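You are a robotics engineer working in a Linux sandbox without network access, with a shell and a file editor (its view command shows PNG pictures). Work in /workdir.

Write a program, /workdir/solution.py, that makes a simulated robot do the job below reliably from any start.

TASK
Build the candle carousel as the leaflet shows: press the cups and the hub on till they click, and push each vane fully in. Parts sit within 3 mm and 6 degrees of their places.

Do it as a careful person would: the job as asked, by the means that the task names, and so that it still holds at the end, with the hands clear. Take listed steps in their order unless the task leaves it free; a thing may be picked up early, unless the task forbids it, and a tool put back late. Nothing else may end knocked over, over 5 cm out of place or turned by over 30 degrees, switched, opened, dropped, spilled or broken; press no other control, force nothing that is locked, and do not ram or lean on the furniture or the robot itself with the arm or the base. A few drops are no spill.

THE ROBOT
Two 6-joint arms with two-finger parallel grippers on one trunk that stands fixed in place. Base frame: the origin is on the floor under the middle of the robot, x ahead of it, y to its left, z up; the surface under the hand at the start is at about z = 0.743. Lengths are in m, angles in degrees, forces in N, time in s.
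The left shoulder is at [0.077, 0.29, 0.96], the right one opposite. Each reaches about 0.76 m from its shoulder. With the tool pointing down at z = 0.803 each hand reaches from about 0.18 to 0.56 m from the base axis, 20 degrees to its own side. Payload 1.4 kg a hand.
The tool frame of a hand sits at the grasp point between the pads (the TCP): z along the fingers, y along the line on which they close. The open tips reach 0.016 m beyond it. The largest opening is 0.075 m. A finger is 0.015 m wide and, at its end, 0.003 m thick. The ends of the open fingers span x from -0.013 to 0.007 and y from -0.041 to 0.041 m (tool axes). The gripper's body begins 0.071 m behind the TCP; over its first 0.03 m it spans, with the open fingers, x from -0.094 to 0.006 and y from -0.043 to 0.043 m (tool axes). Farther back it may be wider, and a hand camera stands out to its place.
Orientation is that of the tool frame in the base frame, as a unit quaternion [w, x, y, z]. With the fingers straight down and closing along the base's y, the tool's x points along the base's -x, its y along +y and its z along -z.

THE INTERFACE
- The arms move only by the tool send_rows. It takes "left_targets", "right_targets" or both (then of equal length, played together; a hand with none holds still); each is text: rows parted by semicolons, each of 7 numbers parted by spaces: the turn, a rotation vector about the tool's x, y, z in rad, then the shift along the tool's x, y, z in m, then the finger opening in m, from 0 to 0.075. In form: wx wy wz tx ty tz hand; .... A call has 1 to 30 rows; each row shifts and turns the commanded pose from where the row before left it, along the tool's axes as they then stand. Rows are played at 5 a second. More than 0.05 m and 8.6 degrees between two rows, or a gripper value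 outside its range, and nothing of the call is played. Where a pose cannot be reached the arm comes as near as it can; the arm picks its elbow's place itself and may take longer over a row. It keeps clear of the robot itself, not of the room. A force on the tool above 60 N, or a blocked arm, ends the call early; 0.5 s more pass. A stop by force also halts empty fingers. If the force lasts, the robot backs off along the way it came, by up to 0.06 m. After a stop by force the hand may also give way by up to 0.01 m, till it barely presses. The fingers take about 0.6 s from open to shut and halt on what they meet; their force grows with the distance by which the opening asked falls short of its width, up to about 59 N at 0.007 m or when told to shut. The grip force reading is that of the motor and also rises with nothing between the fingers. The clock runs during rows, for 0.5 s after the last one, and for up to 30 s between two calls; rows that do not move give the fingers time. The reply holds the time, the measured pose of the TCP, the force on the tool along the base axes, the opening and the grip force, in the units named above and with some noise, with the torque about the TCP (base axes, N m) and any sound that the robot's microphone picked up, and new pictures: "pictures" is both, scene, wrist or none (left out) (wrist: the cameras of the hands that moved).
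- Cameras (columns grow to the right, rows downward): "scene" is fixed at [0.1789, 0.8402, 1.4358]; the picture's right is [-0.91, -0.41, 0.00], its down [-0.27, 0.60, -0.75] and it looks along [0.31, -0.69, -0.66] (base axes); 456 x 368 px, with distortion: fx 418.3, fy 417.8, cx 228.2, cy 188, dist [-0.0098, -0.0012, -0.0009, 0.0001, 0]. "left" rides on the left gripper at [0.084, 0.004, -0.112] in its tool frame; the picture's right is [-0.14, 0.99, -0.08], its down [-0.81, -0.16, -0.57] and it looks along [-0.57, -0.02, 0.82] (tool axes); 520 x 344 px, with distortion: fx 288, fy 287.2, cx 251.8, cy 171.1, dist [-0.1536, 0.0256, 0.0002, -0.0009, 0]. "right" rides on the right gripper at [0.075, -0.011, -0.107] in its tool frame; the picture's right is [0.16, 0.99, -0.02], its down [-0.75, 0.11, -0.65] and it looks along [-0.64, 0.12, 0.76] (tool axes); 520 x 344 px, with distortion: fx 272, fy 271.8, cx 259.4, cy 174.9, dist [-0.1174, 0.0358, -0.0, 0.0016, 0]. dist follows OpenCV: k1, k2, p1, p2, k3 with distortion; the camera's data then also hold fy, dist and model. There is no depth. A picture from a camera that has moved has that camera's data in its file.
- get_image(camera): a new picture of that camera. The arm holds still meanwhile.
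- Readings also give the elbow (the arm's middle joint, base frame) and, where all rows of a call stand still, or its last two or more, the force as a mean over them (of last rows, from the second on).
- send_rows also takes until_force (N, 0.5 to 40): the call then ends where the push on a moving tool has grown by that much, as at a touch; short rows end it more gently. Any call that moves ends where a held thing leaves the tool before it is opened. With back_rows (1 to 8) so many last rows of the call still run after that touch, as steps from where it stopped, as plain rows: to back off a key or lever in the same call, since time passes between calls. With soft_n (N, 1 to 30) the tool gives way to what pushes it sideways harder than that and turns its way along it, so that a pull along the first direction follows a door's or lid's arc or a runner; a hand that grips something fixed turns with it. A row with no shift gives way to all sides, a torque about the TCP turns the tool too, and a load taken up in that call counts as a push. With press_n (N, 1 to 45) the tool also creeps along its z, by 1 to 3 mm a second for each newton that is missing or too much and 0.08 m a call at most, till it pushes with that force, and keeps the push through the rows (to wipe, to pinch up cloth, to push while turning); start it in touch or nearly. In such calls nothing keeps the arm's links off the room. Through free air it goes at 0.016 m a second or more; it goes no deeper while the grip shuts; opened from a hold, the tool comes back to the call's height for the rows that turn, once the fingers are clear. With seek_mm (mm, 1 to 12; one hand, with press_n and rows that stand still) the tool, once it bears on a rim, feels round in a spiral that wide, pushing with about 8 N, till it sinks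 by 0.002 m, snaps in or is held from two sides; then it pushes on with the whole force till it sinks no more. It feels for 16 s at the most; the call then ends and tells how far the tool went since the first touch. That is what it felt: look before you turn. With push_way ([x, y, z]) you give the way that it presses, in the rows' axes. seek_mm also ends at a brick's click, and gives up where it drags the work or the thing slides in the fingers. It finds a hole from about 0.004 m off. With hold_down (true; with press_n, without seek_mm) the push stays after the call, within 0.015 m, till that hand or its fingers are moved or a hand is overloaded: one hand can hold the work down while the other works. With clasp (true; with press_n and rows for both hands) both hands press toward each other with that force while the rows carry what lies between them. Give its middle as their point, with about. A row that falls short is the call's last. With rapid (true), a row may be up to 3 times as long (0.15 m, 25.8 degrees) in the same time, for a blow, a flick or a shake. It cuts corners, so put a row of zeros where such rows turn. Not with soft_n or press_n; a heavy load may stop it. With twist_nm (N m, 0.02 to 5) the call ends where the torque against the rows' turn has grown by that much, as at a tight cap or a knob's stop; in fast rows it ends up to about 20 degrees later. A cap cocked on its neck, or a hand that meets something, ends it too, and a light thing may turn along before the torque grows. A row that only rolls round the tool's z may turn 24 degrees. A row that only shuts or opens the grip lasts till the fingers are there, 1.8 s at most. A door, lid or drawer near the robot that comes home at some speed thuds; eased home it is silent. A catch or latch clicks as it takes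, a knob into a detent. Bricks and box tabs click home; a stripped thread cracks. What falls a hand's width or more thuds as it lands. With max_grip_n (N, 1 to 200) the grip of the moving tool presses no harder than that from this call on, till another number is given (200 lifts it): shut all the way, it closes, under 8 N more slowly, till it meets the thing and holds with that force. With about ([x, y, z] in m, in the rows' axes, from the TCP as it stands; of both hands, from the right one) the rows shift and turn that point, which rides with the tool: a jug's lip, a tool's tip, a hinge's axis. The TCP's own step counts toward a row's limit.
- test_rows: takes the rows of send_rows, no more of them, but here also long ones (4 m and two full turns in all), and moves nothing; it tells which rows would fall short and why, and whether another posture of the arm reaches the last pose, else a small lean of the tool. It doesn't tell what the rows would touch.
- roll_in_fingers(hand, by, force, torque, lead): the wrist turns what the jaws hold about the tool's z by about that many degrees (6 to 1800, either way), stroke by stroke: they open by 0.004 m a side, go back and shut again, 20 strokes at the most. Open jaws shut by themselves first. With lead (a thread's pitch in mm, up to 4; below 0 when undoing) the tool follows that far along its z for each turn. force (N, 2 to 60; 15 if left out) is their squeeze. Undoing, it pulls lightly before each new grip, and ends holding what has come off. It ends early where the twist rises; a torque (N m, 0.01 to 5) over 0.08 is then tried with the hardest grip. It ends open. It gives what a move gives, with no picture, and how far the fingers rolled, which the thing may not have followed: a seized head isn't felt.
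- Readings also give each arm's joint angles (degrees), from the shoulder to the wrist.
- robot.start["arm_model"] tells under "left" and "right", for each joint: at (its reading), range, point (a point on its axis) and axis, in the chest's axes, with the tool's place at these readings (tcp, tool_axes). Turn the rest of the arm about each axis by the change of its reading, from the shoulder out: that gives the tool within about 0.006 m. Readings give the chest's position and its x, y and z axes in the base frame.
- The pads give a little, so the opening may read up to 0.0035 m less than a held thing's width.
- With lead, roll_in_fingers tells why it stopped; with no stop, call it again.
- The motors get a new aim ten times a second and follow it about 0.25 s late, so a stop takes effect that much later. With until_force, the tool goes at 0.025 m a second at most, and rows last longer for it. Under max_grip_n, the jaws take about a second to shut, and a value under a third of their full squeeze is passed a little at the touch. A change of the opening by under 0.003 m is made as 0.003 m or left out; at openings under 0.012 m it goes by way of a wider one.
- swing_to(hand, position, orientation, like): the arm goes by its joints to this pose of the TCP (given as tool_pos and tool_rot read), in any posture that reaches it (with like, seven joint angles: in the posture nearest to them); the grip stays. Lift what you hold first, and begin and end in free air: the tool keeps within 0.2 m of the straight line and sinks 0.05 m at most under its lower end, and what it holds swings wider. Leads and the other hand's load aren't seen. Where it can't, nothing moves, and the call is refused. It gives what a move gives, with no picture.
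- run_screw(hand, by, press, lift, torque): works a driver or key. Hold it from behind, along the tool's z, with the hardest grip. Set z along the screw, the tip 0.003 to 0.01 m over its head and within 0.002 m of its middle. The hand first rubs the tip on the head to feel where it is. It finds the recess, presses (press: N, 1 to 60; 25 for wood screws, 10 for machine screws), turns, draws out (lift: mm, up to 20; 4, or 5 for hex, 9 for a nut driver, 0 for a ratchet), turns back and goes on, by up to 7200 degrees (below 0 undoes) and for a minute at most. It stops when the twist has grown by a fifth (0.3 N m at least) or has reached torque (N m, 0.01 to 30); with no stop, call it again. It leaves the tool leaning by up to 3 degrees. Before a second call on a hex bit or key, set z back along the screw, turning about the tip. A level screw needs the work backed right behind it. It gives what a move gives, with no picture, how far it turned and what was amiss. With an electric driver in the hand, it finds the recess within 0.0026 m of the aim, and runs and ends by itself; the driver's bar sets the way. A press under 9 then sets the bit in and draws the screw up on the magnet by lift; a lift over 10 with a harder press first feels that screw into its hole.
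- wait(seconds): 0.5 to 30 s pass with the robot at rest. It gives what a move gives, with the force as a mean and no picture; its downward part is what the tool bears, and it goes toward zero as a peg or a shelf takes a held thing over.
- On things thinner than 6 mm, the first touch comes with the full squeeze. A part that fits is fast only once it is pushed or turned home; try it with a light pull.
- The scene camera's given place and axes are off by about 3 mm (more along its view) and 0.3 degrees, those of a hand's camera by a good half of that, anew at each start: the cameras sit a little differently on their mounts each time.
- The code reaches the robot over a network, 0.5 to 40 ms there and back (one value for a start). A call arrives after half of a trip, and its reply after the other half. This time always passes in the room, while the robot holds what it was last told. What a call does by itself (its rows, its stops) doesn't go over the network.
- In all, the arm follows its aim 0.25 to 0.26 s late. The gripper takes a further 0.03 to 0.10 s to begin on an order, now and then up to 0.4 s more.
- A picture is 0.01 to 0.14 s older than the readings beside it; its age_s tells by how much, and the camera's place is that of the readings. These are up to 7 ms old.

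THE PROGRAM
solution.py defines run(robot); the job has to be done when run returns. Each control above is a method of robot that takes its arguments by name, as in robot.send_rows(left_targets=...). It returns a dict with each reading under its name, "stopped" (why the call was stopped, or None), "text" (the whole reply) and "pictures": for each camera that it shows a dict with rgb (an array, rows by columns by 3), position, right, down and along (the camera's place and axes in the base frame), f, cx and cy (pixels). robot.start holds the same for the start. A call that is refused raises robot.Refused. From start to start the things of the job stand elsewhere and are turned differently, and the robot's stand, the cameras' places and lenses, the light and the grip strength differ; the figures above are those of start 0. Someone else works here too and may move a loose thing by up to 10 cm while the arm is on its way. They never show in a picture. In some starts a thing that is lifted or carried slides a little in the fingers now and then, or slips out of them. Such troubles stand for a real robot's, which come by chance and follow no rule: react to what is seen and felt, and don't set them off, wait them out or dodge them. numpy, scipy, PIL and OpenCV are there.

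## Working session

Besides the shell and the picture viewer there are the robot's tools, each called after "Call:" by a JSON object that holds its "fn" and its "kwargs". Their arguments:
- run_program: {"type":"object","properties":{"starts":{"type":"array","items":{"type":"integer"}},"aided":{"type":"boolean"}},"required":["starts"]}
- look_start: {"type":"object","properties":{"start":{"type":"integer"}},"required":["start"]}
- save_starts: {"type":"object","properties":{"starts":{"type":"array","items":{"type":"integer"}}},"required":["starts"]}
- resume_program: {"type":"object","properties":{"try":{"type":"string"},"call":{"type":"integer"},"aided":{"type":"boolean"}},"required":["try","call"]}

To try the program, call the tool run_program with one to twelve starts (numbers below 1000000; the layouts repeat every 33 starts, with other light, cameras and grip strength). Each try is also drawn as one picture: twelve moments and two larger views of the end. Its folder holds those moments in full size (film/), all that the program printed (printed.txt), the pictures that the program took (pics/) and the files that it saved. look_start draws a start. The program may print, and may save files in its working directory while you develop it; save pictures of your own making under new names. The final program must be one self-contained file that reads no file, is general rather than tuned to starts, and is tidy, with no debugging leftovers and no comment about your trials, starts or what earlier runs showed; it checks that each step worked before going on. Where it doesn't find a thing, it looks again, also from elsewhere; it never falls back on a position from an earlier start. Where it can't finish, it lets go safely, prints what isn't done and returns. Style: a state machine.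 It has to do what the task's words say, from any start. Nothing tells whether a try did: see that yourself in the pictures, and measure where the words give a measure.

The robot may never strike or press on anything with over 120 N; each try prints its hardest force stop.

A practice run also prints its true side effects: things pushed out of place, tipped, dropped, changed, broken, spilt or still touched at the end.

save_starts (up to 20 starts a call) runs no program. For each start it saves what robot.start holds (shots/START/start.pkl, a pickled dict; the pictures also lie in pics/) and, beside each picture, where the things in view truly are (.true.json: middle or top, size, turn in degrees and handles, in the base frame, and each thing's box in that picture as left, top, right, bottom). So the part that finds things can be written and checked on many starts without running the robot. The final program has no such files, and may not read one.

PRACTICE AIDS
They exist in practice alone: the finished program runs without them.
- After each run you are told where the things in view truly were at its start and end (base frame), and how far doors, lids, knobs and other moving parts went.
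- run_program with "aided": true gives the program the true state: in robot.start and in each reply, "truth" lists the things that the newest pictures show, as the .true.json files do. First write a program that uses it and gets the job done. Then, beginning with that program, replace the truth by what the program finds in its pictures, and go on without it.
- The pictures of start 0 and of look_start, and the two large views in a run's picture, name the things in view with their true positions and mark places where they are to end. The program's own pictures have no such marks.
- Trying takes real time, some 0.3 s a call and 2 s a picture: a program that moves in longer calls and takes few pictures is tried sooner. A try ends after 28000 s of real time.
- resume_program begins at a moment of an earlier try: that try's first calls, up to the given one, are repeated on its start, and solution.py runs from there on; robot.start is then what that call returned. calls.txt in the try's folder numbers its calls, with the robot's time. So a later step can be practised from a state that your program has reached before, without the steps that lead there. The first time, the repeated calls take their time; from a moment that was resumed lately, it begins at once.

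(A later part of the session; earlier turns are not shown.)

View /workdir/tmp/a.png

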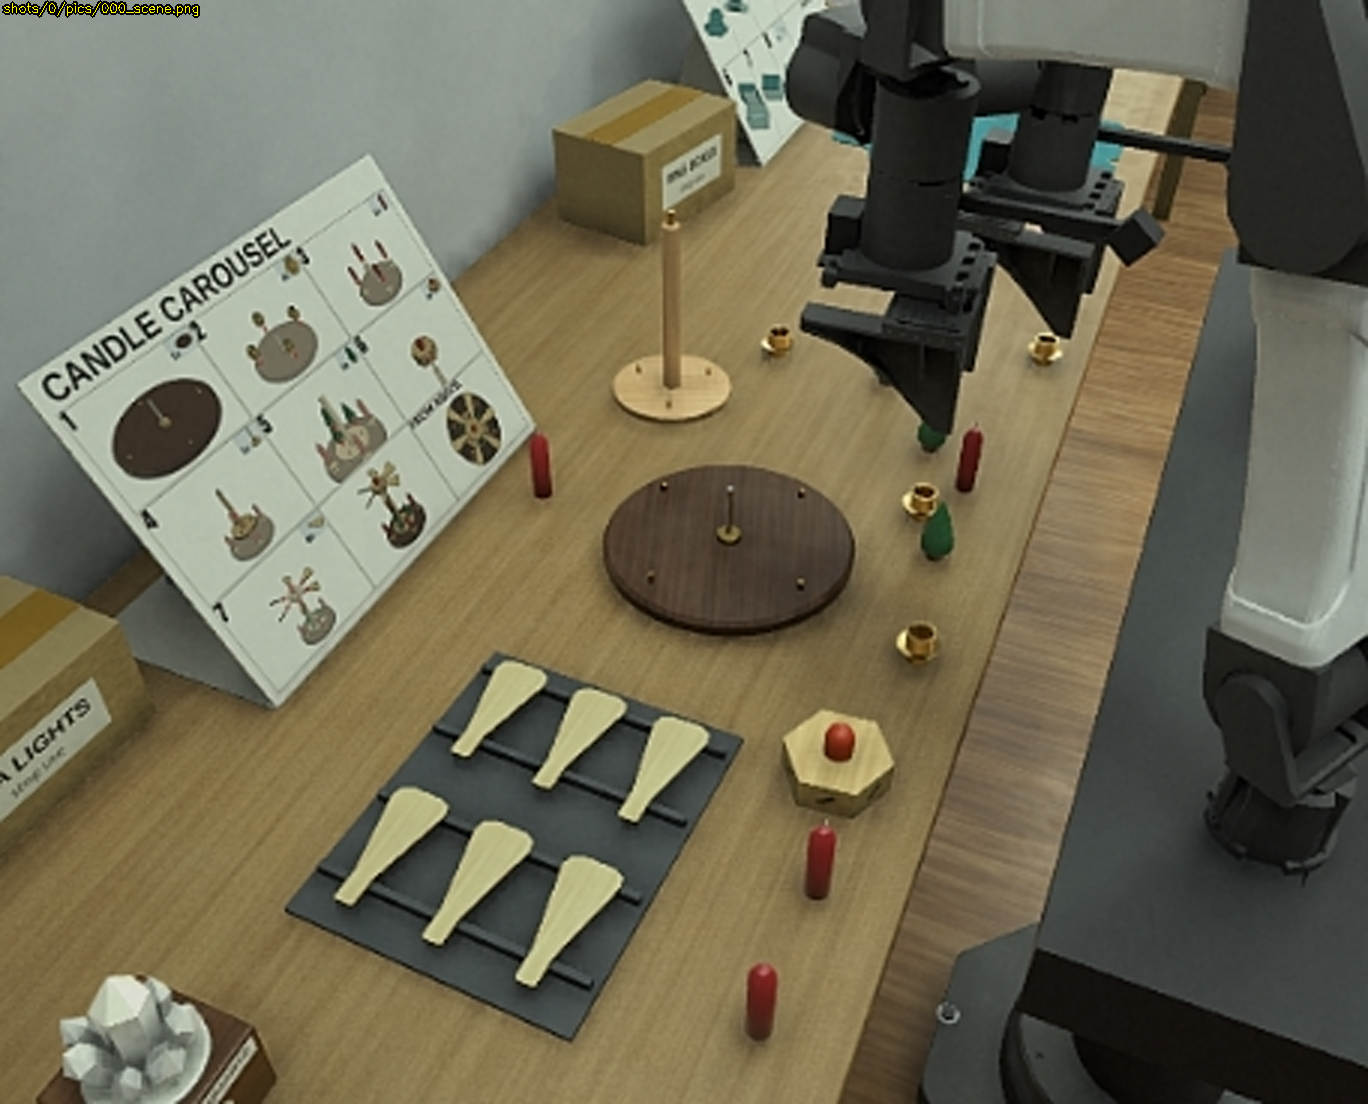

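View /workdir/tmp/b.png

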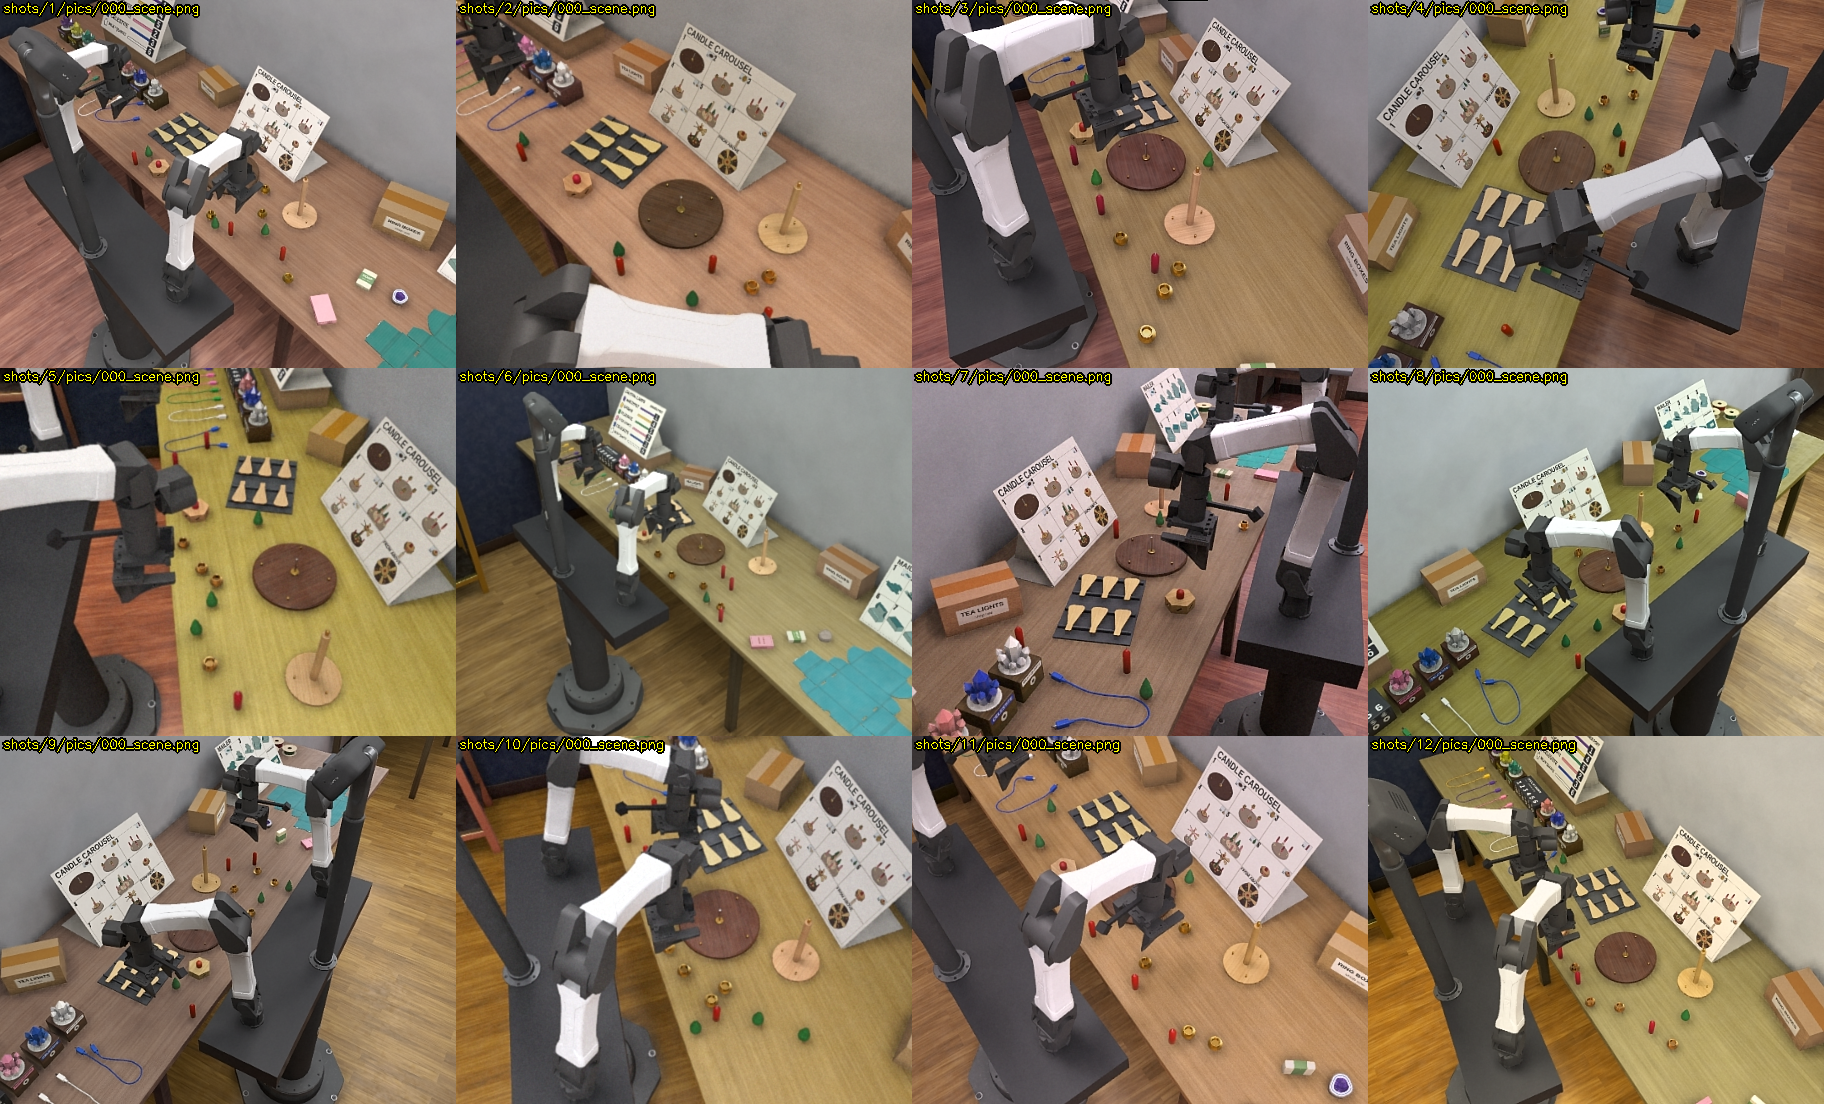

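```bash
cd /workdir && cat > dev/lay.py <<'E'
import json, glob, numpy as np, collections, cv2, pickle
allt=collections.defaultdict(list)
M=np.full((900,1800,3),255,np.uint8)
col={'carousel foot':(50,50,120),'carousel spindle':(100,160,220),'little fir':(0,150,0),'red candle':(0,0,255),'fan vane':(150,150,150),'candle cup':(0,200,220)}
for s in range(33):
    T={}
    for c in ('scene','left','right'):
        for t in json.load(open(f'shots/{s}/pics/000_{c}.true.json'))['things']:
            T[(t['name'],tuple(t['centre']))]=t
    cnt=collections.Counter(k[0] for k in T)
    d=pickle.load(open(f'shots/{s}/start.pkl','rb'))
    f=[t for t in T.values() if t['name']=='carousel foot']
    print(s,dict(cnt), f[0]['centre'] if f else None, f[0]['size'] if f else None, f[0]['yaw'] if f else None, f[0]['foot_top_z'] if f else None)
    for k,t in T.items():
        allt[k[0]].append(t)
        x,y,_=t['centre']; cv2.circle(M,(int(900-y*1000),int(900-x*1000)),4,col.get(k[0],(255,0,255)),-1)
for n,l in allt.items():
    c=np.array([t['centre'] for t in l]); s=np.array([t['size'] for t in l])
    print(n,len(l),c.min(0),c.max(0),s.min(0),s.max(0),set(t['tilt'] for t in l), set(k for t in l for k in t))
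for y in np.arange(-0.8,0.9,0.1): cv2.line(M,(int(900-y*1000),0),(int(900-y*1000),900),(220,220,220))
for x in np.arange(0,0.9,0.1): cv2.line(M,(0,int(900-x*1000)),(1800,int(900-x*1000)),(220,220,220))
for y in (.3,-.3): cv2.circle(M,(int(900-y*1000),int(900-60)),8,(0,0,0),-1)
cv2.imwrite('tmp/a.png',M)
E
python3 dev/lay.py; python3 - <<'E'
import pickle,numpy as np
from scipy.spatial.transform import Rotation as R
np.set_printoptions(precision=3,suppress=True,linewidth=200)
for s in range(33):
    d=pickle.load(open(f'/workdir/shots/{s}/start.pkl','rb'))
    o=[]
    for h in('left','right'):
        p=d['pictures'][h]; q=d[h+'_tool_rot']; Rm=R.from_quat(q[1:]+q[:1]).as_matrix()
        o+= [Rm.T@(p['position']-d[h+'_tool_pos']), Rm.T@p['along'], p['f'], p['rgb'].shape[:2]]
    p=d['pictures']['scene']
    print(s,*o,p['position'],p['f'],p['rgb'].shape[:2])
E
```

```text
0 {'carousel foot': 1, 'carousel spindle': 1, 'little fir': 3, 'red candle': 4, 'fan vane': 6, 'candle cup': 1} [0.483, 0.079, 0.778] [0.213, 0.213, 0.07] -70.0 [0.743, 0.813]
1 {'carousel foot': 1, 'carousel spindle': 1, 'little fir': 3, 'red candle': 4, 'fan vane': 6, 'candle cup': 1} [0.564, 0.049, 0.779] [0.225, 0.225, 0.074] -103.0 [0.742, 0.816]
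2 {'carousel foot': 1, 'carousel spindle': 1, 'little fir': 3, 'red candle': 4, 'fan vane': 6, 'candle cup': 1} [0.541, -0.006, 0.77] [0.219, 0.219, 0.072] -59.0 [0.734, 0.806]
3 {'carousel foot': 1, 'carousel spindle': 1, 'little fir': 3, 'red candle': 4, 'fan vane': 6, 'candle cup': 1} [0.467, -0.024, 0.785] [0.235, 0.235, 0.078] -101.0 [0.746, 0.824]
4 {'carousel foot': 1, 'carousel spindle': 1, 'little fir': 3, 'red candle': 4, 'fan vane': 6, 'candle cup': 1} [0.503, 0.125, 0.786] [0.238, 0.238, 0.079] -83.0 [0.746, 0.825]
5 {'carousel foot': 1, 'carousel spindle': 1, 'little fir': 3, 'red candle': 4, 'fan vane': 6, 'candle cup': 1} [0.666, 0.022, 0.774] [0.21, 0.21, 0.069] 25.0 [0.739, 0.809]
6 {'carousel foot': 1, 'carousel spindle': 1, 'little fir': 3, 'red candle': 4, 'fan vane': 6, 'candle cup': 1} [0.574, -0.13, 0.777] [0.227, 0.227, 0.075] -102.0 [0.74, 0.815]
7 {'carousel foot': 1, 'carousel spindle': 1, 'little fir': 3, 'red candle': 4, 'fan vane': 6, 'candle cup': 1} [0.471, 0.018, 0.767] [0.212, 0.212, 0.07] -75.0 [0.732, 0.802]
8 {'carousel foot': 1, 'carousel spindle': 1, 'little fir': 3, 'red candle': 4, 'fan vane': 6, 'candle cup': 1} [0.44, 0.045, 0.767] [0.22, 0.22, 0.073] -102.0 [0.731, 0.803]
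9 {'carousel foot': 1, 'carousel spindle': 1, 'little fir': 3, 'red candle': 4, 'fan vane': 6, 'candle cup': 1} [0.432, -0.005, 0.779] [0.213, 0.213, 0.07] -84.0 [0.744, 0.815]
10 {'carousel foot': 1, 'carousel spindle': 1, 'little fir': 3, 'red candle': 4, 'fan vane': 6, 'candle cup': 1} [0.466, 0.093, 0.778] [0.226, 0.226, 0.075] -93.0 [0.741, 0.816]
11 {'carousel foot': 1, 'carousel spindle': 1, 'little fir': 3, 'red candle': 4, 'fan vane': 6, 'candle cup': 1} [0.483, -0.02, 0.778] [0.221, 0.221, 0.073] -83.0 [0.742, 0.815]
12 {'carousel foot': 1, 'carousel spindle': 1, 'little fir': 3, 'red candle': 4, 'fan vane': 6, 'candle cup': 1} [0.553, -0.054, 0.777] [0.222, 0.222, 0.073] -96.0 [0.74, 0.813]
13 {'carousel foot': 1, 'carousel spindle': 1, 'little fir': 3, 'red candle': 4, 'fan vane': 6, 'candle cup': 1} [0.499, 0.039, 0.786] [0.22, 0.22, 0.073] -111.0 [0.75, 0.822]
14 {'carousel foot': 1, 'carousel spindle': 1, 'little fir': 3, 'red candle': 4, 'fan vane': 6, 'candle cup': 1} [0.604, -0.062, 0.786] [0.226, 0.226, 0.075] -77.0 [0.749, 0.823]
15 {'carousel foot': 1, 'carousel spindle': 1, 'little fir': 3, 'red candle': 4, 'fan vane': 6, 'candle cup': 1} [0.496, -0.032, 0.784] [0.235, 0.235, 0.078] -96.0 [0.745, 0.823]
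16 {'carousel foot': 1, 'carousel spindle': 1, 'little fir': 3, 'red candle': 4, 'fan vane': 6, 'candle cup': 1} [0.512, 0.044, 0.783] [0.235, 0.235, 0.078] -74.0 [0.744, 0.822]
17 {'carousel foot': 1, 'carousel spindle': 1, 'little fir': 3, 'red candle': 4, 'fan vane': 6, 'candle cup': 1} [0.477, 0.002, 0.779] [0.215, 0.215, 0.071] -92.0 [0.743, 0.815]
18 {'carousel foot': 1, 'carousel spindle': 1, 'little fir': 3, 'red candle': 4, 'fan vane': 6, 'candle cup': 1} [0.481, 0.013, 0.786] [0.24, 0.24, 0.079] -92.0 [0.746, 0.826]
19 {'carousel foot': 1, 'carousel spindle': 1, 'little fir': 3, 'red candle': 4, 'fan vane': 6, 'candle cup': 1} [0.429, -0.055, 0.778] [0.213, 0.213, 0.071] -83.0 [0.743, 0.814]
20 {'carousel foot': 1, 'carousel spindle': 1, 'little fir': 3, 'red candle': 4, 'fan vane': 6, 'candle cup': 1} [0.553, -0.076, 0.773] [0.227, 0.227, 0.075] -85.0 [0.736, 0.811]
21 {'carousel foot': 1, 'carousel spindle': 1, 'little fir': 3, 'red candle': 4, 'fan vane': 6, 'candle cup': 1} [0.42, 0.016, 0.783] [0.214, 0.214, 0.071] -90.0 [0.747, 0.818]
22 {'carousel foot': 1, 'carousel spindle': 1, 'little fir': 3, 'red candle': 4, 'fan vane': 6, 'candle cup': 1} [0.463, 0.013, 0.777] [0.219, 0.219, 0.072] -113.0 [0.741, 0.813]
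23 {'carousel foot': 1, 'carousel spindle': 1, 'little fir': 3, 'red candle': 4, 'fan vane': 6, 'candle cup': 1} [0.549, 0.023, 0.777] [0.226, 0.226, 0.075] -88.0 [0.74, 0.814]
24 {'carousel foot': 1, 'carousel spindle': 1, 'little fir': 3, 'red candle': 3, 'fan vane': 6, 'candle cup': 2} [0.468, 0.055, 0.785] [0.222, 0.222, 0.073] -106.0 [0.748, 0.821]
25 {'carousel foot': 1, 'carousel spindle': 1, 'little fir': 3, 'red candle': 4, 'fan vane': 6, 'candle cup': 1} [0.628, -0.062, 0.775] [0.21, 0.21, 0.069] -94.0 [0.74, 0.809]
26 {'carousel foot': 1, 'carousel spindle': 1, 'little fir': 3, 'red candle': 4, 'fan vane': 6, 'candle cup': 1} [0.639, 0.017, 0.779] [0.242, 0.242, 0.08] -87.0 [0.739, 0.819]
27 {'carousel foot': 1, 'carousel spindle': 1, 'little fir': 3, 'red candle': 4, 'fan vane': 6, 'candle cup': 1} [0.531, 0.126, 0.768] [0.214, 0.214, 0.071] -90.0 [0.732, 0.803]
28 {'carousel foot': 1, 'carousel spindle': 1, 'little fir': 3, 'red candle': 4, 'fan vane': 6, 'candle cup': 1} [0.536, 0.066, 0.774] [0.24, 0.24, 0.079] 172.0 [0.734, 0.813]
29 {'carousel foot': 1, 'carousel spindle': 1, 'little fir': 3, 'red candle': 4, 'fan vane': 6, 'candle cup': 1} [0.561, -0.119, 0.771] [0.24, 0.24, 0.079] -104.0 [0.731, 0.81]
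30 {'carousel foot': 1, 'carousel spindle': 1, 'little fir': 3, 'red candle': 4, 'fan vane': 6, 'candle cup': 1} [0.525, -0.086, 0.77] [0.232, 0.232, 0.077] -82.0 [0.732, 0.809]
31 {'carousel foot': 1, 'carousel spindle': 1, 'little fir': 3, 'red candle': 4, 'fan vane': 6, 'candle cup': 1} [0.463, 0.016, 0.777] [0.214, 0.214, 0.071] -103.0 [0.742, 0.813]
32 {'carousel foot': 1, 'carousel spindle': 1, 'little fir': 3, 'red candle': 4, 'fan vane': 6, 'candle cup': 1} [0.509, -0.121, 0.784] [0.223, 0.223, 0.074] -94.0 [0.748, 0.821]
carousel foot 33 [ 0.42  -0.13   0.767] [0.666 0.126 0.786] [0.21  0.21  0.069] [0.242 0.242 0.08 ] {0} {'box', 'name', 'size', 'centre', 'yaw', 'tilt', 'foot_top_z'}
carousel spindle 33 [ 0.48  -0.408  0.829] [ 0.724 -0.065  0.856] [0.113 0.113 0.192] [0.13  0.13  0.221] {0} {'box', 'name', 'size', 'centre', 'yaw', 'tilt', 'foot_top_z'}
little fir 99 [ 0.218 -0.419  0.761] [0.759 0.589 0.78 ] [0.027 0.027 0.058] [0.031 0.031 0.067] {0} {'box', 'name', 'size', 'centre', 'yaw', 'tilt', 'foot_top_z'}
red candle 131 [ 0.217 -0.522  0.764] [0.737 0.616 0.783] [0.017 0.017 0.064] [0.019 0.019 0.073] {0} {'box', 'name', 'size', 'centre', 'yaw', 'tilt', 'foot_top_z'}
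fan vane 198 [0.4   0.089 0.747] [0.732 0.503 0.766] [0.094 0.041 0.004] [0.108 0.048 0.004] {0} {'box', 'name', 'size', 'centre', 'yaw', 'tilt', 'foot_top_z'}
candle cup 34 [ 0.298 -0.427  0.745] [0.584 0.15  0.763] [0.034 0.034 0.026] [0.039 0.039 0.03 ] {0} {'box', 'name', 'size', 'centre', 'yaw', 'tilt', 'foot_top_z'}
0 [ 0.084  0.004 -0.113] [-0.574 -0.017  0.819] 288.0 (344, 520) [ 0.075 -0.011 -0.107] [-0.639  0.119  0.76 ] 272.0 (344, 520) [0.179 0.84  1.436] 418.3 (368, 456)
1 [ 0.079  0.003 -0.107] [-0.595 -0.101  0.797] 291.2 (344, 520) [ 0.079 -0.004 -0.112] [-0.547  0.12   0.828] 267.3 (344, 520) [-0.324 -0.972  2.153] 502.7 (368, 456)
2 [ 0.085  0.003 -0.107] [-0.647 -0.029  0.762] 292.7 (344, 520) [ 0.08  -0.006 -0.11 ] [-0.588  0.122  0.8  ] 255.9 (344, 520) [ 0.095 -0.54   1.666] 448.1 (368, 456)
3 [ 0.084  0.002 -0.107] [-0.587 -0.054  0.808] 279.2 (344, 520) [ 0.08  -0.011 -0.107] [-0.668  0.082  0.74 ] 273.9 (344, 520) [ 0.145 -0.761  1.546] 378.5 (368, 456)
4 [ 0.079  0.009 -0.11 ] [-0.636 -0.088  0.767] 288.4 (344, 520) [ 0.08  -0.005 -0.112] [-0.553  0.013  0.833] 306.0 (344, 520) [0.169 0.68  1.71 ] 369.6 (368, 456)
5 [ 0.079  0.009 -0.111] [-0.598 -0.024  0.802] 263.6 (344, 520) [ 0.082 -0.011 -0.106] [-0.662  0.079  0.745] 257.9 (344, 520) [ 0.468 -0.632  1.573] 425.3 (368, 456)
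6 [ 0.087  0.009 -0.111] [-0.613 -0.119  0.781] 254.6 (344, 520) [ 0.077 -0.007 -0.107] [-0.55   0.096  0.829] 266.8 (344, 520) [-0.642 -1.545  2.227] 512.8 (368, 456)
7 [ 0.079  0.013 -0.107] [-0.655 -0.074  0.752] 246.1 (344, 520) [ 0.081 -0.004 -0.11 ] [-0.633  0.106  0.767] 273.0 (344, 520) [0.106 1.228 1.574] 517.9 (368, 456)
8 [ 0.081  0.008 -0.111] [-0.592 -0.023  0.806] 241.6 (344, 520) [ 0.085 -0.005 -0.108] [-0.599  0.045  0.799] 251.0 (344, 520) [-0.468  1.014  2.067] 507.7 (368, 456)
9 [ 0.083  0.004 -0.109] [-0.611 -0.095  0.786] 230.4 (344, 520) [ 0.084 -0.009 -0.109] [-0.557 -0.005  0.83 ] 275.7 (344, 520) [-0.251  1.019  2.095] 492.8 (368, 456)
10 [ 0.082  0.003 -0.109] [-0.569 -0.024  0.822] 275.3 (344, 520) [ 0.078 -0.004 -0.11 ] [-0.641  0.125  0.758] 245.9 (344, 520) [ 0.223 -0.649  1.945] 512.8 (368, 456)
11 [ 0.082  0.008 -0.109] [-0.569 -0.07   0.819] 329.1 (344, 520) [ 0.077 -0.008 -0.107] [-0.596  0.012  0.803] 224.0 (344, 520) [-0.02  -0.758  1.955] 517.9 (368, 456)
12 [ 0.079  0.002 -0.11 ] [-0.588 -0.124  0.799] 311.4 (344, 520) [ 0.083 -0.009 -0.107] [-0.565  0.055  0.823] 246.9 (344, 520) [ 0.029 -0.978  2.228] 507.7 (368, 456)
13 [ 0.079  0.002 -0.11 ] [-0.599 -0.09   0.795] 266.1 (344, 520) [ 0.08  -0.01  -0.109] [-0.612  0.116  0.782] 276.8 (344, 520) [0.263 0.933 1.858] 492.8 (368, 456)
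14 [ 0.082  0.009 -0.111] [-0.623 -0.051  0.78 ] 281.8 (344, 520) [ 0.077 -0.009 -0.107] [-0.626 -0.     0.779] 267.7 (344, 520) [-0.055  1.128  2.147] 512.8 (368, 456)
15 [ 0.081  0.008 -0.107] [-0.623 -0.028  0.782] 231.2 (344, 520) [ 0.077 -0.01  -0.109] [-0.619  0.129  0.775] 268.8 (344, 520) [ 0.209 -0.786  1.533] 335.3 (368, 456)
16 [ 0.078  0.005 -0.108] [-0.656 -0.043  0.754] 272.3 (344, 520) [ 0.087 -0.004 -0.111] [-0.652  0.084  0.754] 239.9 (344, 520) [-0.345 -0.855  2.177] 497.7 (368, 456)
17 [ 0.084  0.008 -0.112] [-0.595 -0.087  0.799] 275.1 (344, 520) [ 0.077 -0.007 -0.108] [-0.539  0.088  0.838] 263.2 (344, 520) [ 0.183 -0.776  1.488] 440.8 (368, 456)
18 [ 0.088  0.013 -0.112] [-0.641 -0.042  0.766] 284.9 (344, 520) [ 0.079 -0.014 -0.107] [-0.554  0.018  0.832] 276.6 (344, 520) [ 0.258 -0.784  1.492] 367.6 (368, 456)
19 [ 0.088  0.004 -0.11 ] [-0.679 -0.004  0.734] 281.8 (344, 520) [ 0.084 -0.004 -0.112] [-0.651  0.044  0.758] 293.8 (344, 520) [ 0.151 -0.751  1.484] 374.7 (368, 456)
20 [ 0.084  0.009 -0.108] [-0.611 -0.032  0.791] 280.9 (344, 520) [ 0.077 -0.012 -0.108] [-0.609  0.054  0.791] 292.9 (344, 520) [-0.083 -1.131  2.112] 517.9 (368, 456)
21 [ 0.084  0.008 -0.109] [-0.64  -0.003  0.769] 231.0 (344, 520) [ 0.08  -0.006 -0.11 ] [-0.608  0.085  0.789] 271.8 (344, 520) [0.113 0.817 1.557] 403.8 (368, 456)
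22 [ 0.086  0.01  -0.111] [-0.631 -0.085  0.771] 273.4 (344, 520) [ 0.086 -0.006 -0.111] [-0.619  0.034  0.785] 281.5 (344, 520) [0.242 0.939 1.408] 386.2 (368, 456)
23 [ 0.084  0.009 -0.111] [-0.605 -0.128  0.786] 313.0 (344, 520) [ 0.079 -0.006 -0.108] [-0.591  0.106  0.8  ] 288.6 (344, 520) [0.272 0.946 1.453] 399.3 (368, 456)
24 [ 0.086  0.002 -0.111] [-0.652 -0.117  0.749] 256.9 (344, 520) [ 0.08  -0.009 -0.111] [-0.603  0.121  0.789] 243.1 (344, 520) [-0.789 -1.112  2.34 ] 492.8 (368, 456)
25 [ 0.089  0.005 -0.113] [-0.612 -0.112  0.783] 259.3 (344, 520) [ 0.078 -0.002 -0.108] [-0.636  0.117  0.763] 269.1 (344, 520) [ 0.055 -1.136  1.627] 502.7 (368, 456)
26 [ 0.082  0.01  -0.112] [-0.617 -0.092  0.781] 271.0 (344, 520) [ 0.076 -0.009 -0.106] [-0.587  0.082  0.805] 296.0 (344, 520) [ 0.316 -0.649  1.482] 381.7 (368, 456)
27 [ 0.078  0.007 -0.109] [-0.659 -0.102  0.745] 247.3 (344, 520) [ 0.083 -0.012 -0.11 ] [-0.587  0.032  0.809] 297.3 (344, 520) [-0.242 -1.509  2.334] 497.7 (368, 456)
28 [ 0.084  0.002 -0.109] [-0.549 -0.1    0.83 ] 263.1 (344, 520) [ 0.086 -0.007 -0.11 ] [-0.59   0.025  0.807] 292.1 (344, 520) [ 0.091 -0.74   1.431] 333.5 (368, 456)
29 [ 0.078  0.001 -0.11 ] [-0.625 -0.031  0.78 ] 262.7 (344, 520) [ 0.077 -0.012 -0.108] [-0.634  0.099  0.767] 295.0 (344, 520) [ 0.316 -0.941  1.407] 389.8 (368, 456)
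30 [ 0.078  0.006 -0.108] [-0.572 -0.033  0.819] 284.5 (344, 520) [ 0.085 -0.014 -0.112] [-0.596  0.055  0.801] 281.3 (344, 520) [0.257 0.615 1.603] 472.0 (368, 456)
31 [ 0.081  0.012 -0.109] [-0.557 -0.121  0.822] 286.0 (344, 520) [ 0.078 -0.003 -0.11 ] [-0.568  0.11   0.815] 248.2 (344, 520) [0.07  1.326 1.916] 497.7 (368, 456)
32 [ 0.088  0.002 -0.111] [-0.666 -0.043  0.745] 261.6 (344, 520) [ 0.083 -0.009 -0.111] [-0.678 -0.002  0.735] 325.8 (344, 520) [0.245 0.87  1.802] 507.7 (368, 456)
```

View /workdir/tmp/a.png

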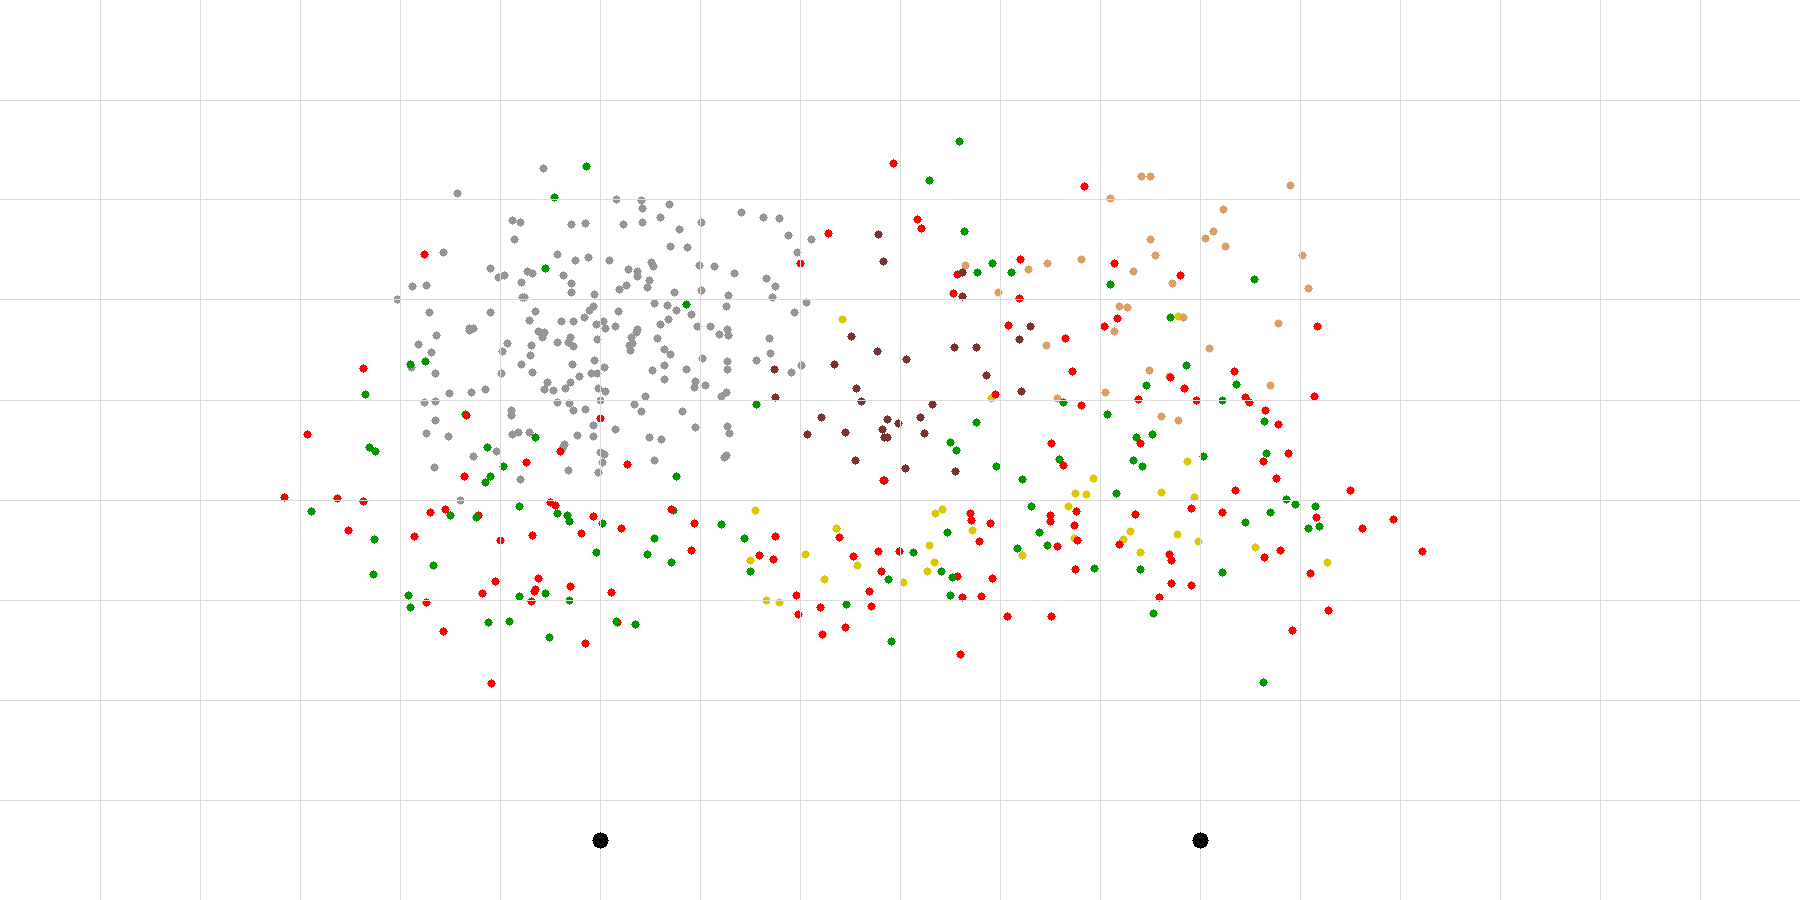

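```bash
cd /workdir && cat > dev/base.py <<'E'
import time, pickle
import numpy as np, cv2
from scipy.spatial.transform import Rotation as Rot
np.set_printoptions(precision=4, suppress=True, linewidth=200)
DOWN = np.diag([-1.0, 1.0, -1.0])
def rv(v): return Rot.from_rotvec(v).as_matrix()
def lg(R): return Rot.from_matrix(R).as_rotvec()
def Rz(d): return rv([0, 0, np.radians(d)])
def Ry(d): return rv([0, np.radians(d), 0])
def Rx(d): return rv([np.radians(d), 0, 0])
def q2R(q): return Rot.from_quat([q[1], q[2], q[3], q[0]]).as_matrix()
def ori(yaw, pitch=0, roll=0):
    return Rz(yaw) @ Ry(-pitch) @ DOWN @ Rz(roll)
LOG = []
class Arm:
    def __init__(s, robot, side):
        s.robot, s.side = robot, side
        s.upd(robot.start)
        s.cp, s.cR, s.w = s.p.copy(), s.R.copy(), 0.075
    def upd(s, r):
        s.r = r
        s.p = np.array(r[s.side + '_tool_pos']); s.R = q2R(r[s.side + '_tool_rot'])
        s.F = np.array(r[s.side + '_contact_force']); s.q = np.array(r[s.side + '_joint angles'])
        s.width = r[s.side + '_gripper_width']
    def rows(s, p, R, w=None, step=0.04, ang=8.0, hold=0):
        p = np.array(p, float)
        if w is not None: s.w = w
        d = lg(s.cR.T @ R)
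        n = max(1, int(np.ceil(max(np.linalg.norm(p - s.cp) / step, np.degrees(np.linalg.norm(d)) / ang))))
        out = []; dp = (p - s.cp) / n
        for i in range(n):
            out.append(np.r_[d / n, s.cR.T @ dp, s.w])
            s.cp = s.cp + dp; s.cR = s.cR @ rv(d / n)
        out += [np.r_[np.zeros(6), s.w]] * hold
        return out
    def send(s, rows, tag='', **k):
        pic = k.pop('pictures', None)
        for i in range(0, len(rows), 30):
            kk = dict(k)
            if pic and i + 30 >= len(rows): kk['pictures'] = pic
            kk[s.side + '_targets'] = '; '.join(' '.join('%.6f' % x for x in r) for r in rows[i:i + 30])
            r = s.robot.send_rows(**kk); s.upd(r)
            if r['stopped']: break
        LOG.append((tag, s.side, s.cp.copy(), s.cR.copy(), r))
        print('%-10s t=%.1f %s cmd %s err %s rot %s F %s w %.4f %s' % (tag, r['time_s'], s.side, s.cp, np.round(1000 * (s.p - s.cp), 1), np.round(np.degrees(lg(s.R @ s.cR.T)), 1), s.F, s.width, r['stopped'] or ''))
        return r
    def go(s, p, R, w=None, tag='', step=0.04, ang=8.0, hold=0, **k):
        return s.send(s.rows(p, R, w, step, ang, hold), tag, **k)
def save():
    pickle.dump(LOG, open('log.pkl', 'wb'))
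E
cat > dev/e1.py <<'E'
def run(robot):
    import os, sys
    print(os.getcwd(), sys.version, [m for m in dir(robot) if not m.startswith('_')])
    L, Rr = Arm(robot, 'left'), Arm(robot, 'right')
    print(robot.start.get('truth'))
    r = Rr.go([0.3, -0.3, 1.0], ori(0), pictures='both')
    print(r['text']); print({k: v for k, v in r.items() if k not in ('pictures', 'text')})
    for i in range(2): L.go(L.cp, L.cR, hold=3)
    for p, o in [([0.5, 0.25, 1.0], ori(0, 0)), ([0.6, 0.25, 1.0], ori(0, 0)), ([0.65, 0.25, 1.0], ori(0, 10)), ([0.68, 0.18, 0.98], ori(0, 30)), ([0.68, 0.3, 0.98], ori(0, 30)), ([0.68, 0.3, 0.9], ori(0, 30)), ([0.68, 0.2, 0.9], ori(0, 30)), ([0.68, 0.12, 0.9], ori(0, 30))]:
        L.go(p, o, pictures='both', hold=2)
    L.go([0.5, 0.25, 1.0], ori(0))
    for p in [[0.52, 0.08, 0.9], [0.45, 0.08, 0.86], [0.33, 0.134, 0.85], [0.31, 0.134, 0.80], [0.36, 0.27, 0.88], [0.36, 0.27, 0.84], [0.45, 0.33, 0.85], [0.44, 0.33, 0.80], [0.44, 0.33, 0.95]]:
        L.go(p, ori(0), pictures='both', hold=2)
    r = robot.test_rows(left_targets='0 0 0 -0.5 0 0 0.07; 0 0 0 0 0 0.1 0.07')
    print(r)
    r = robot.get_image(camera='left'); print(r.keys(), r['text'])
    save()
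E
cat dev/base.py dev/e1.py > solution.py
```

```text
(no output)
```

Call:
{"fn": "run_program", "kwargs": {"starts": [0], "aided": true}}

```text
start 0: the program ran to its end; ended at 32 s after 23 calls; force stops 0; side effects: none; picture: runs/004_start0/film.png
truly, at the start (base frame, m): carousel foot middle [0.483, 0.079, 0.778], turned -70.0 degrees; carousel spindle middle [0.631, -0.128, 0.84], turned -159.0 degrees; little fir middle [0.321, 0.012, 0.772], turned 152.0 degrees; little fir middle [0.368, -0.139, 0.772], turned -95.0 degrees; little fir middle [0.44, -0.233, 0.772], turned -125.0 degrees; red candle middle [0.299, 0.369, 0.775], turned 165.0 degrees; red candle middle [0.667, 0.072, 0.775], turned 104.0 degrees; red candle middle [0.298, 0.474, 0.775], turned -37.0 degrees; red candle middle [0.322, -0.092, 0.775], turned 118.0 degrees; fan vane middle [0.433, 0.466, 0.758], turned -91.0 degrees; fan vane middle [0.499, 0.465, 0.758], turned -91.0 degrees; fan vane middle [0.565, 0.464, 0.758], turned -91.0 degrees; fan vane middle [0.43, 0.332, 0.758], turned -91.0 degrees; fan vane middle [0.497, 0.331, 0.758], turned -91.0 degrees; fan vane middle [0.563, 0.33, 0.758], turned -91.0 degrees; candle cup middle [0.3, 0.134, 0.756], turned 66.0 degrees
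truly, at the end (base frame, m): carousel foot middle [0.483, 0.079, 0.778], turned -70.0 degrees; carousel spindle middle [0.631, -0.128, 0.84], turned -159.0 degrees; little fir middle [0.321, 0.012, 0.772], turned 152.0 degrees; little fir middle [0.368, -0.139, 0.772], turned -95.0 degrees; little fir middle [0.44, -0.233, 0.772], turned -125.0 degrees; red candle middle [0.299, 0.369, 0.775], turned 165.0 degrees; red candle middle [0.667, 0.072, 0.775], turned 104.0 degrees; red candle middle [0.298, 0.474, 0.775], turned -37.0 degrees; red candle middle [0.322, -0.092, 0.775], turned 118.0 degrees; fan vane middle [0.433, 0.466, 0.758], turned -91.0 degrees; fan vane middle [0.499, 0.465, 0.758], turned -91.0 degrees; fan vane middle [0.565, 0.464, 0.758], turned -91.0 degrees; fan vane middle [0.43, 0.332, 0.758], turned -91.0 degrees; fan vane middle [0.497, 0.331, 0.758], turned -91.0 degrees; fan vane middle [0.563, 0.33, 0.758], turned -91.0 degrees; candle cup middle [0.3, 0.134, 0.756], turned 66.0 degrees
 joint 4 at its end (1 is at the shoulder); short by 0.37 m and 0.0 degrees; no clear posture reaches the last pose from here)', 'truth': [{'name': 'carousel foot', 'centre': [0.483, 0.079, 0.778], 'size': [0.213, 0.213, 0.07], 'yaw': -70.0, 'tilt': 0, 'foot_top_z': [0.743, 0.813]}, {'name': 'carousel spindle', 'centre': [0.631, -0.128, 0.84], 'size': [0.115, 0.115, 0.195], 'yaw': -159.0, 'tilt': 0, 'foot_top_z': [0.743, 0.938]}, {'name': 'little fir', 'centre': [0.321, 0.012, 0.772], 'size': [0.028, 0.028, 0.059], 'yaw': 152.0, 'tilt': 0, 'foot_top_z': [0.743, 0.802]}, {'name': 'little fir', 'centre': [0.368, -0.139, 0.772], 'size': [0.028, 0.028, 0.059], 'yaw': -95.0, 'tilt': 0, 'foot_top_z': [0.743, 0.802]}, {'name': 'little fir', 'centre': [0.44, -0.233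, 0.772], 'size': [0.028, 0.028, 0.059], 'yaw': -125.0, 'tilt': 0, 'foot_top_z': [0.743, 0.802]}, {'name': 'red candle', 'centre': [0.299, 0.369, 0.775], 'size': [0.017, 0.017, 0.065], 'yaw': 165.0, 'tilt': 0, 'foot_top_z': [0.743, 0.807]}, {'name': 'red candle', 'centre': [0.667, 0.072, 0.775], 'size': [0.017, 0.017, 0.065], 'yaw': 104.0, 'tilt': 0, 'foot_top_z': [0.743, 0.807]}, {'name': 'red candle', 'centre': [0.298, 0.474, 0.775], 'size': [0.017, 0.017, 0.065], 'yaw': -37.0, 'tilt': 0, 'foot_top_z': [0.743, 0.807]}, {'name': 'red candle', 'centre': [0.322, -0.092, 0.775], 'size': [0.017, 0.017, 0.065], 'yaw': 118.0, 'tilt': 0, 'foot_top_z': [0.743, 0.807]}, {'name': 'fan vane', 'centre': [0.433, 0.466, 0.758], 'size': [0.095, 0.042, 0.004], 'yaw': -91.0, 'tilt': 0, 'foot_top_z': [0.757, 0.76]}, {'name': 'fan vane', 'centre': [0.499, 0.465, 0.758], 'size': [0.095, 0.042, 0.004], 'yaw': -91.0, 'tilt': 0, 'foot_top_z': [0.757, 0.76]}, {'name': 'fan vane', 'centre': [0.565, 0.464, 0.758], 'size': [0.095, 0.042, 0.004], 'yaw': -91.0, 'tilt': 0, 'foot_top_z': [0.757, 0.76]}, {'name': 'fan vane', 'centre': [0.43, 0.332, 0.758], 'size': [0.095, 0.042, 0.004], 'yaw': -91.0, 'tilt': 0, 'foot_top_z': [0.757, 0.76]}, {'name': 'fan vane', 'centre': [0.497, 0.331, 0.758], 'size': [0.095, 0.042, 0.004], 'yaw': -91.0, 'tilt': 0, 'foot_top_z': [0.757, 0.76]}, {'name': 'fan vane', 'centre': [0.563, 0.33, 0.758], 'size': [0.095, 0.042, 0.004], 'yaw': -91.0, 'tilt': 0, 'foot_top_z': [0.757, 0.76]}, {'name': 'candle cup', 'centre': [0.3, 0.134, 0.756], 'size': [0.034, 0.034, 0.027], 'yaw': 66.0, 'tilt': 0, 'foot_top_z': [0.743, 0.769]}], 'pictures': {}}
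dict_keys(['stopped', 'text', 'taken', 'truth', 'pictures']) taken
```

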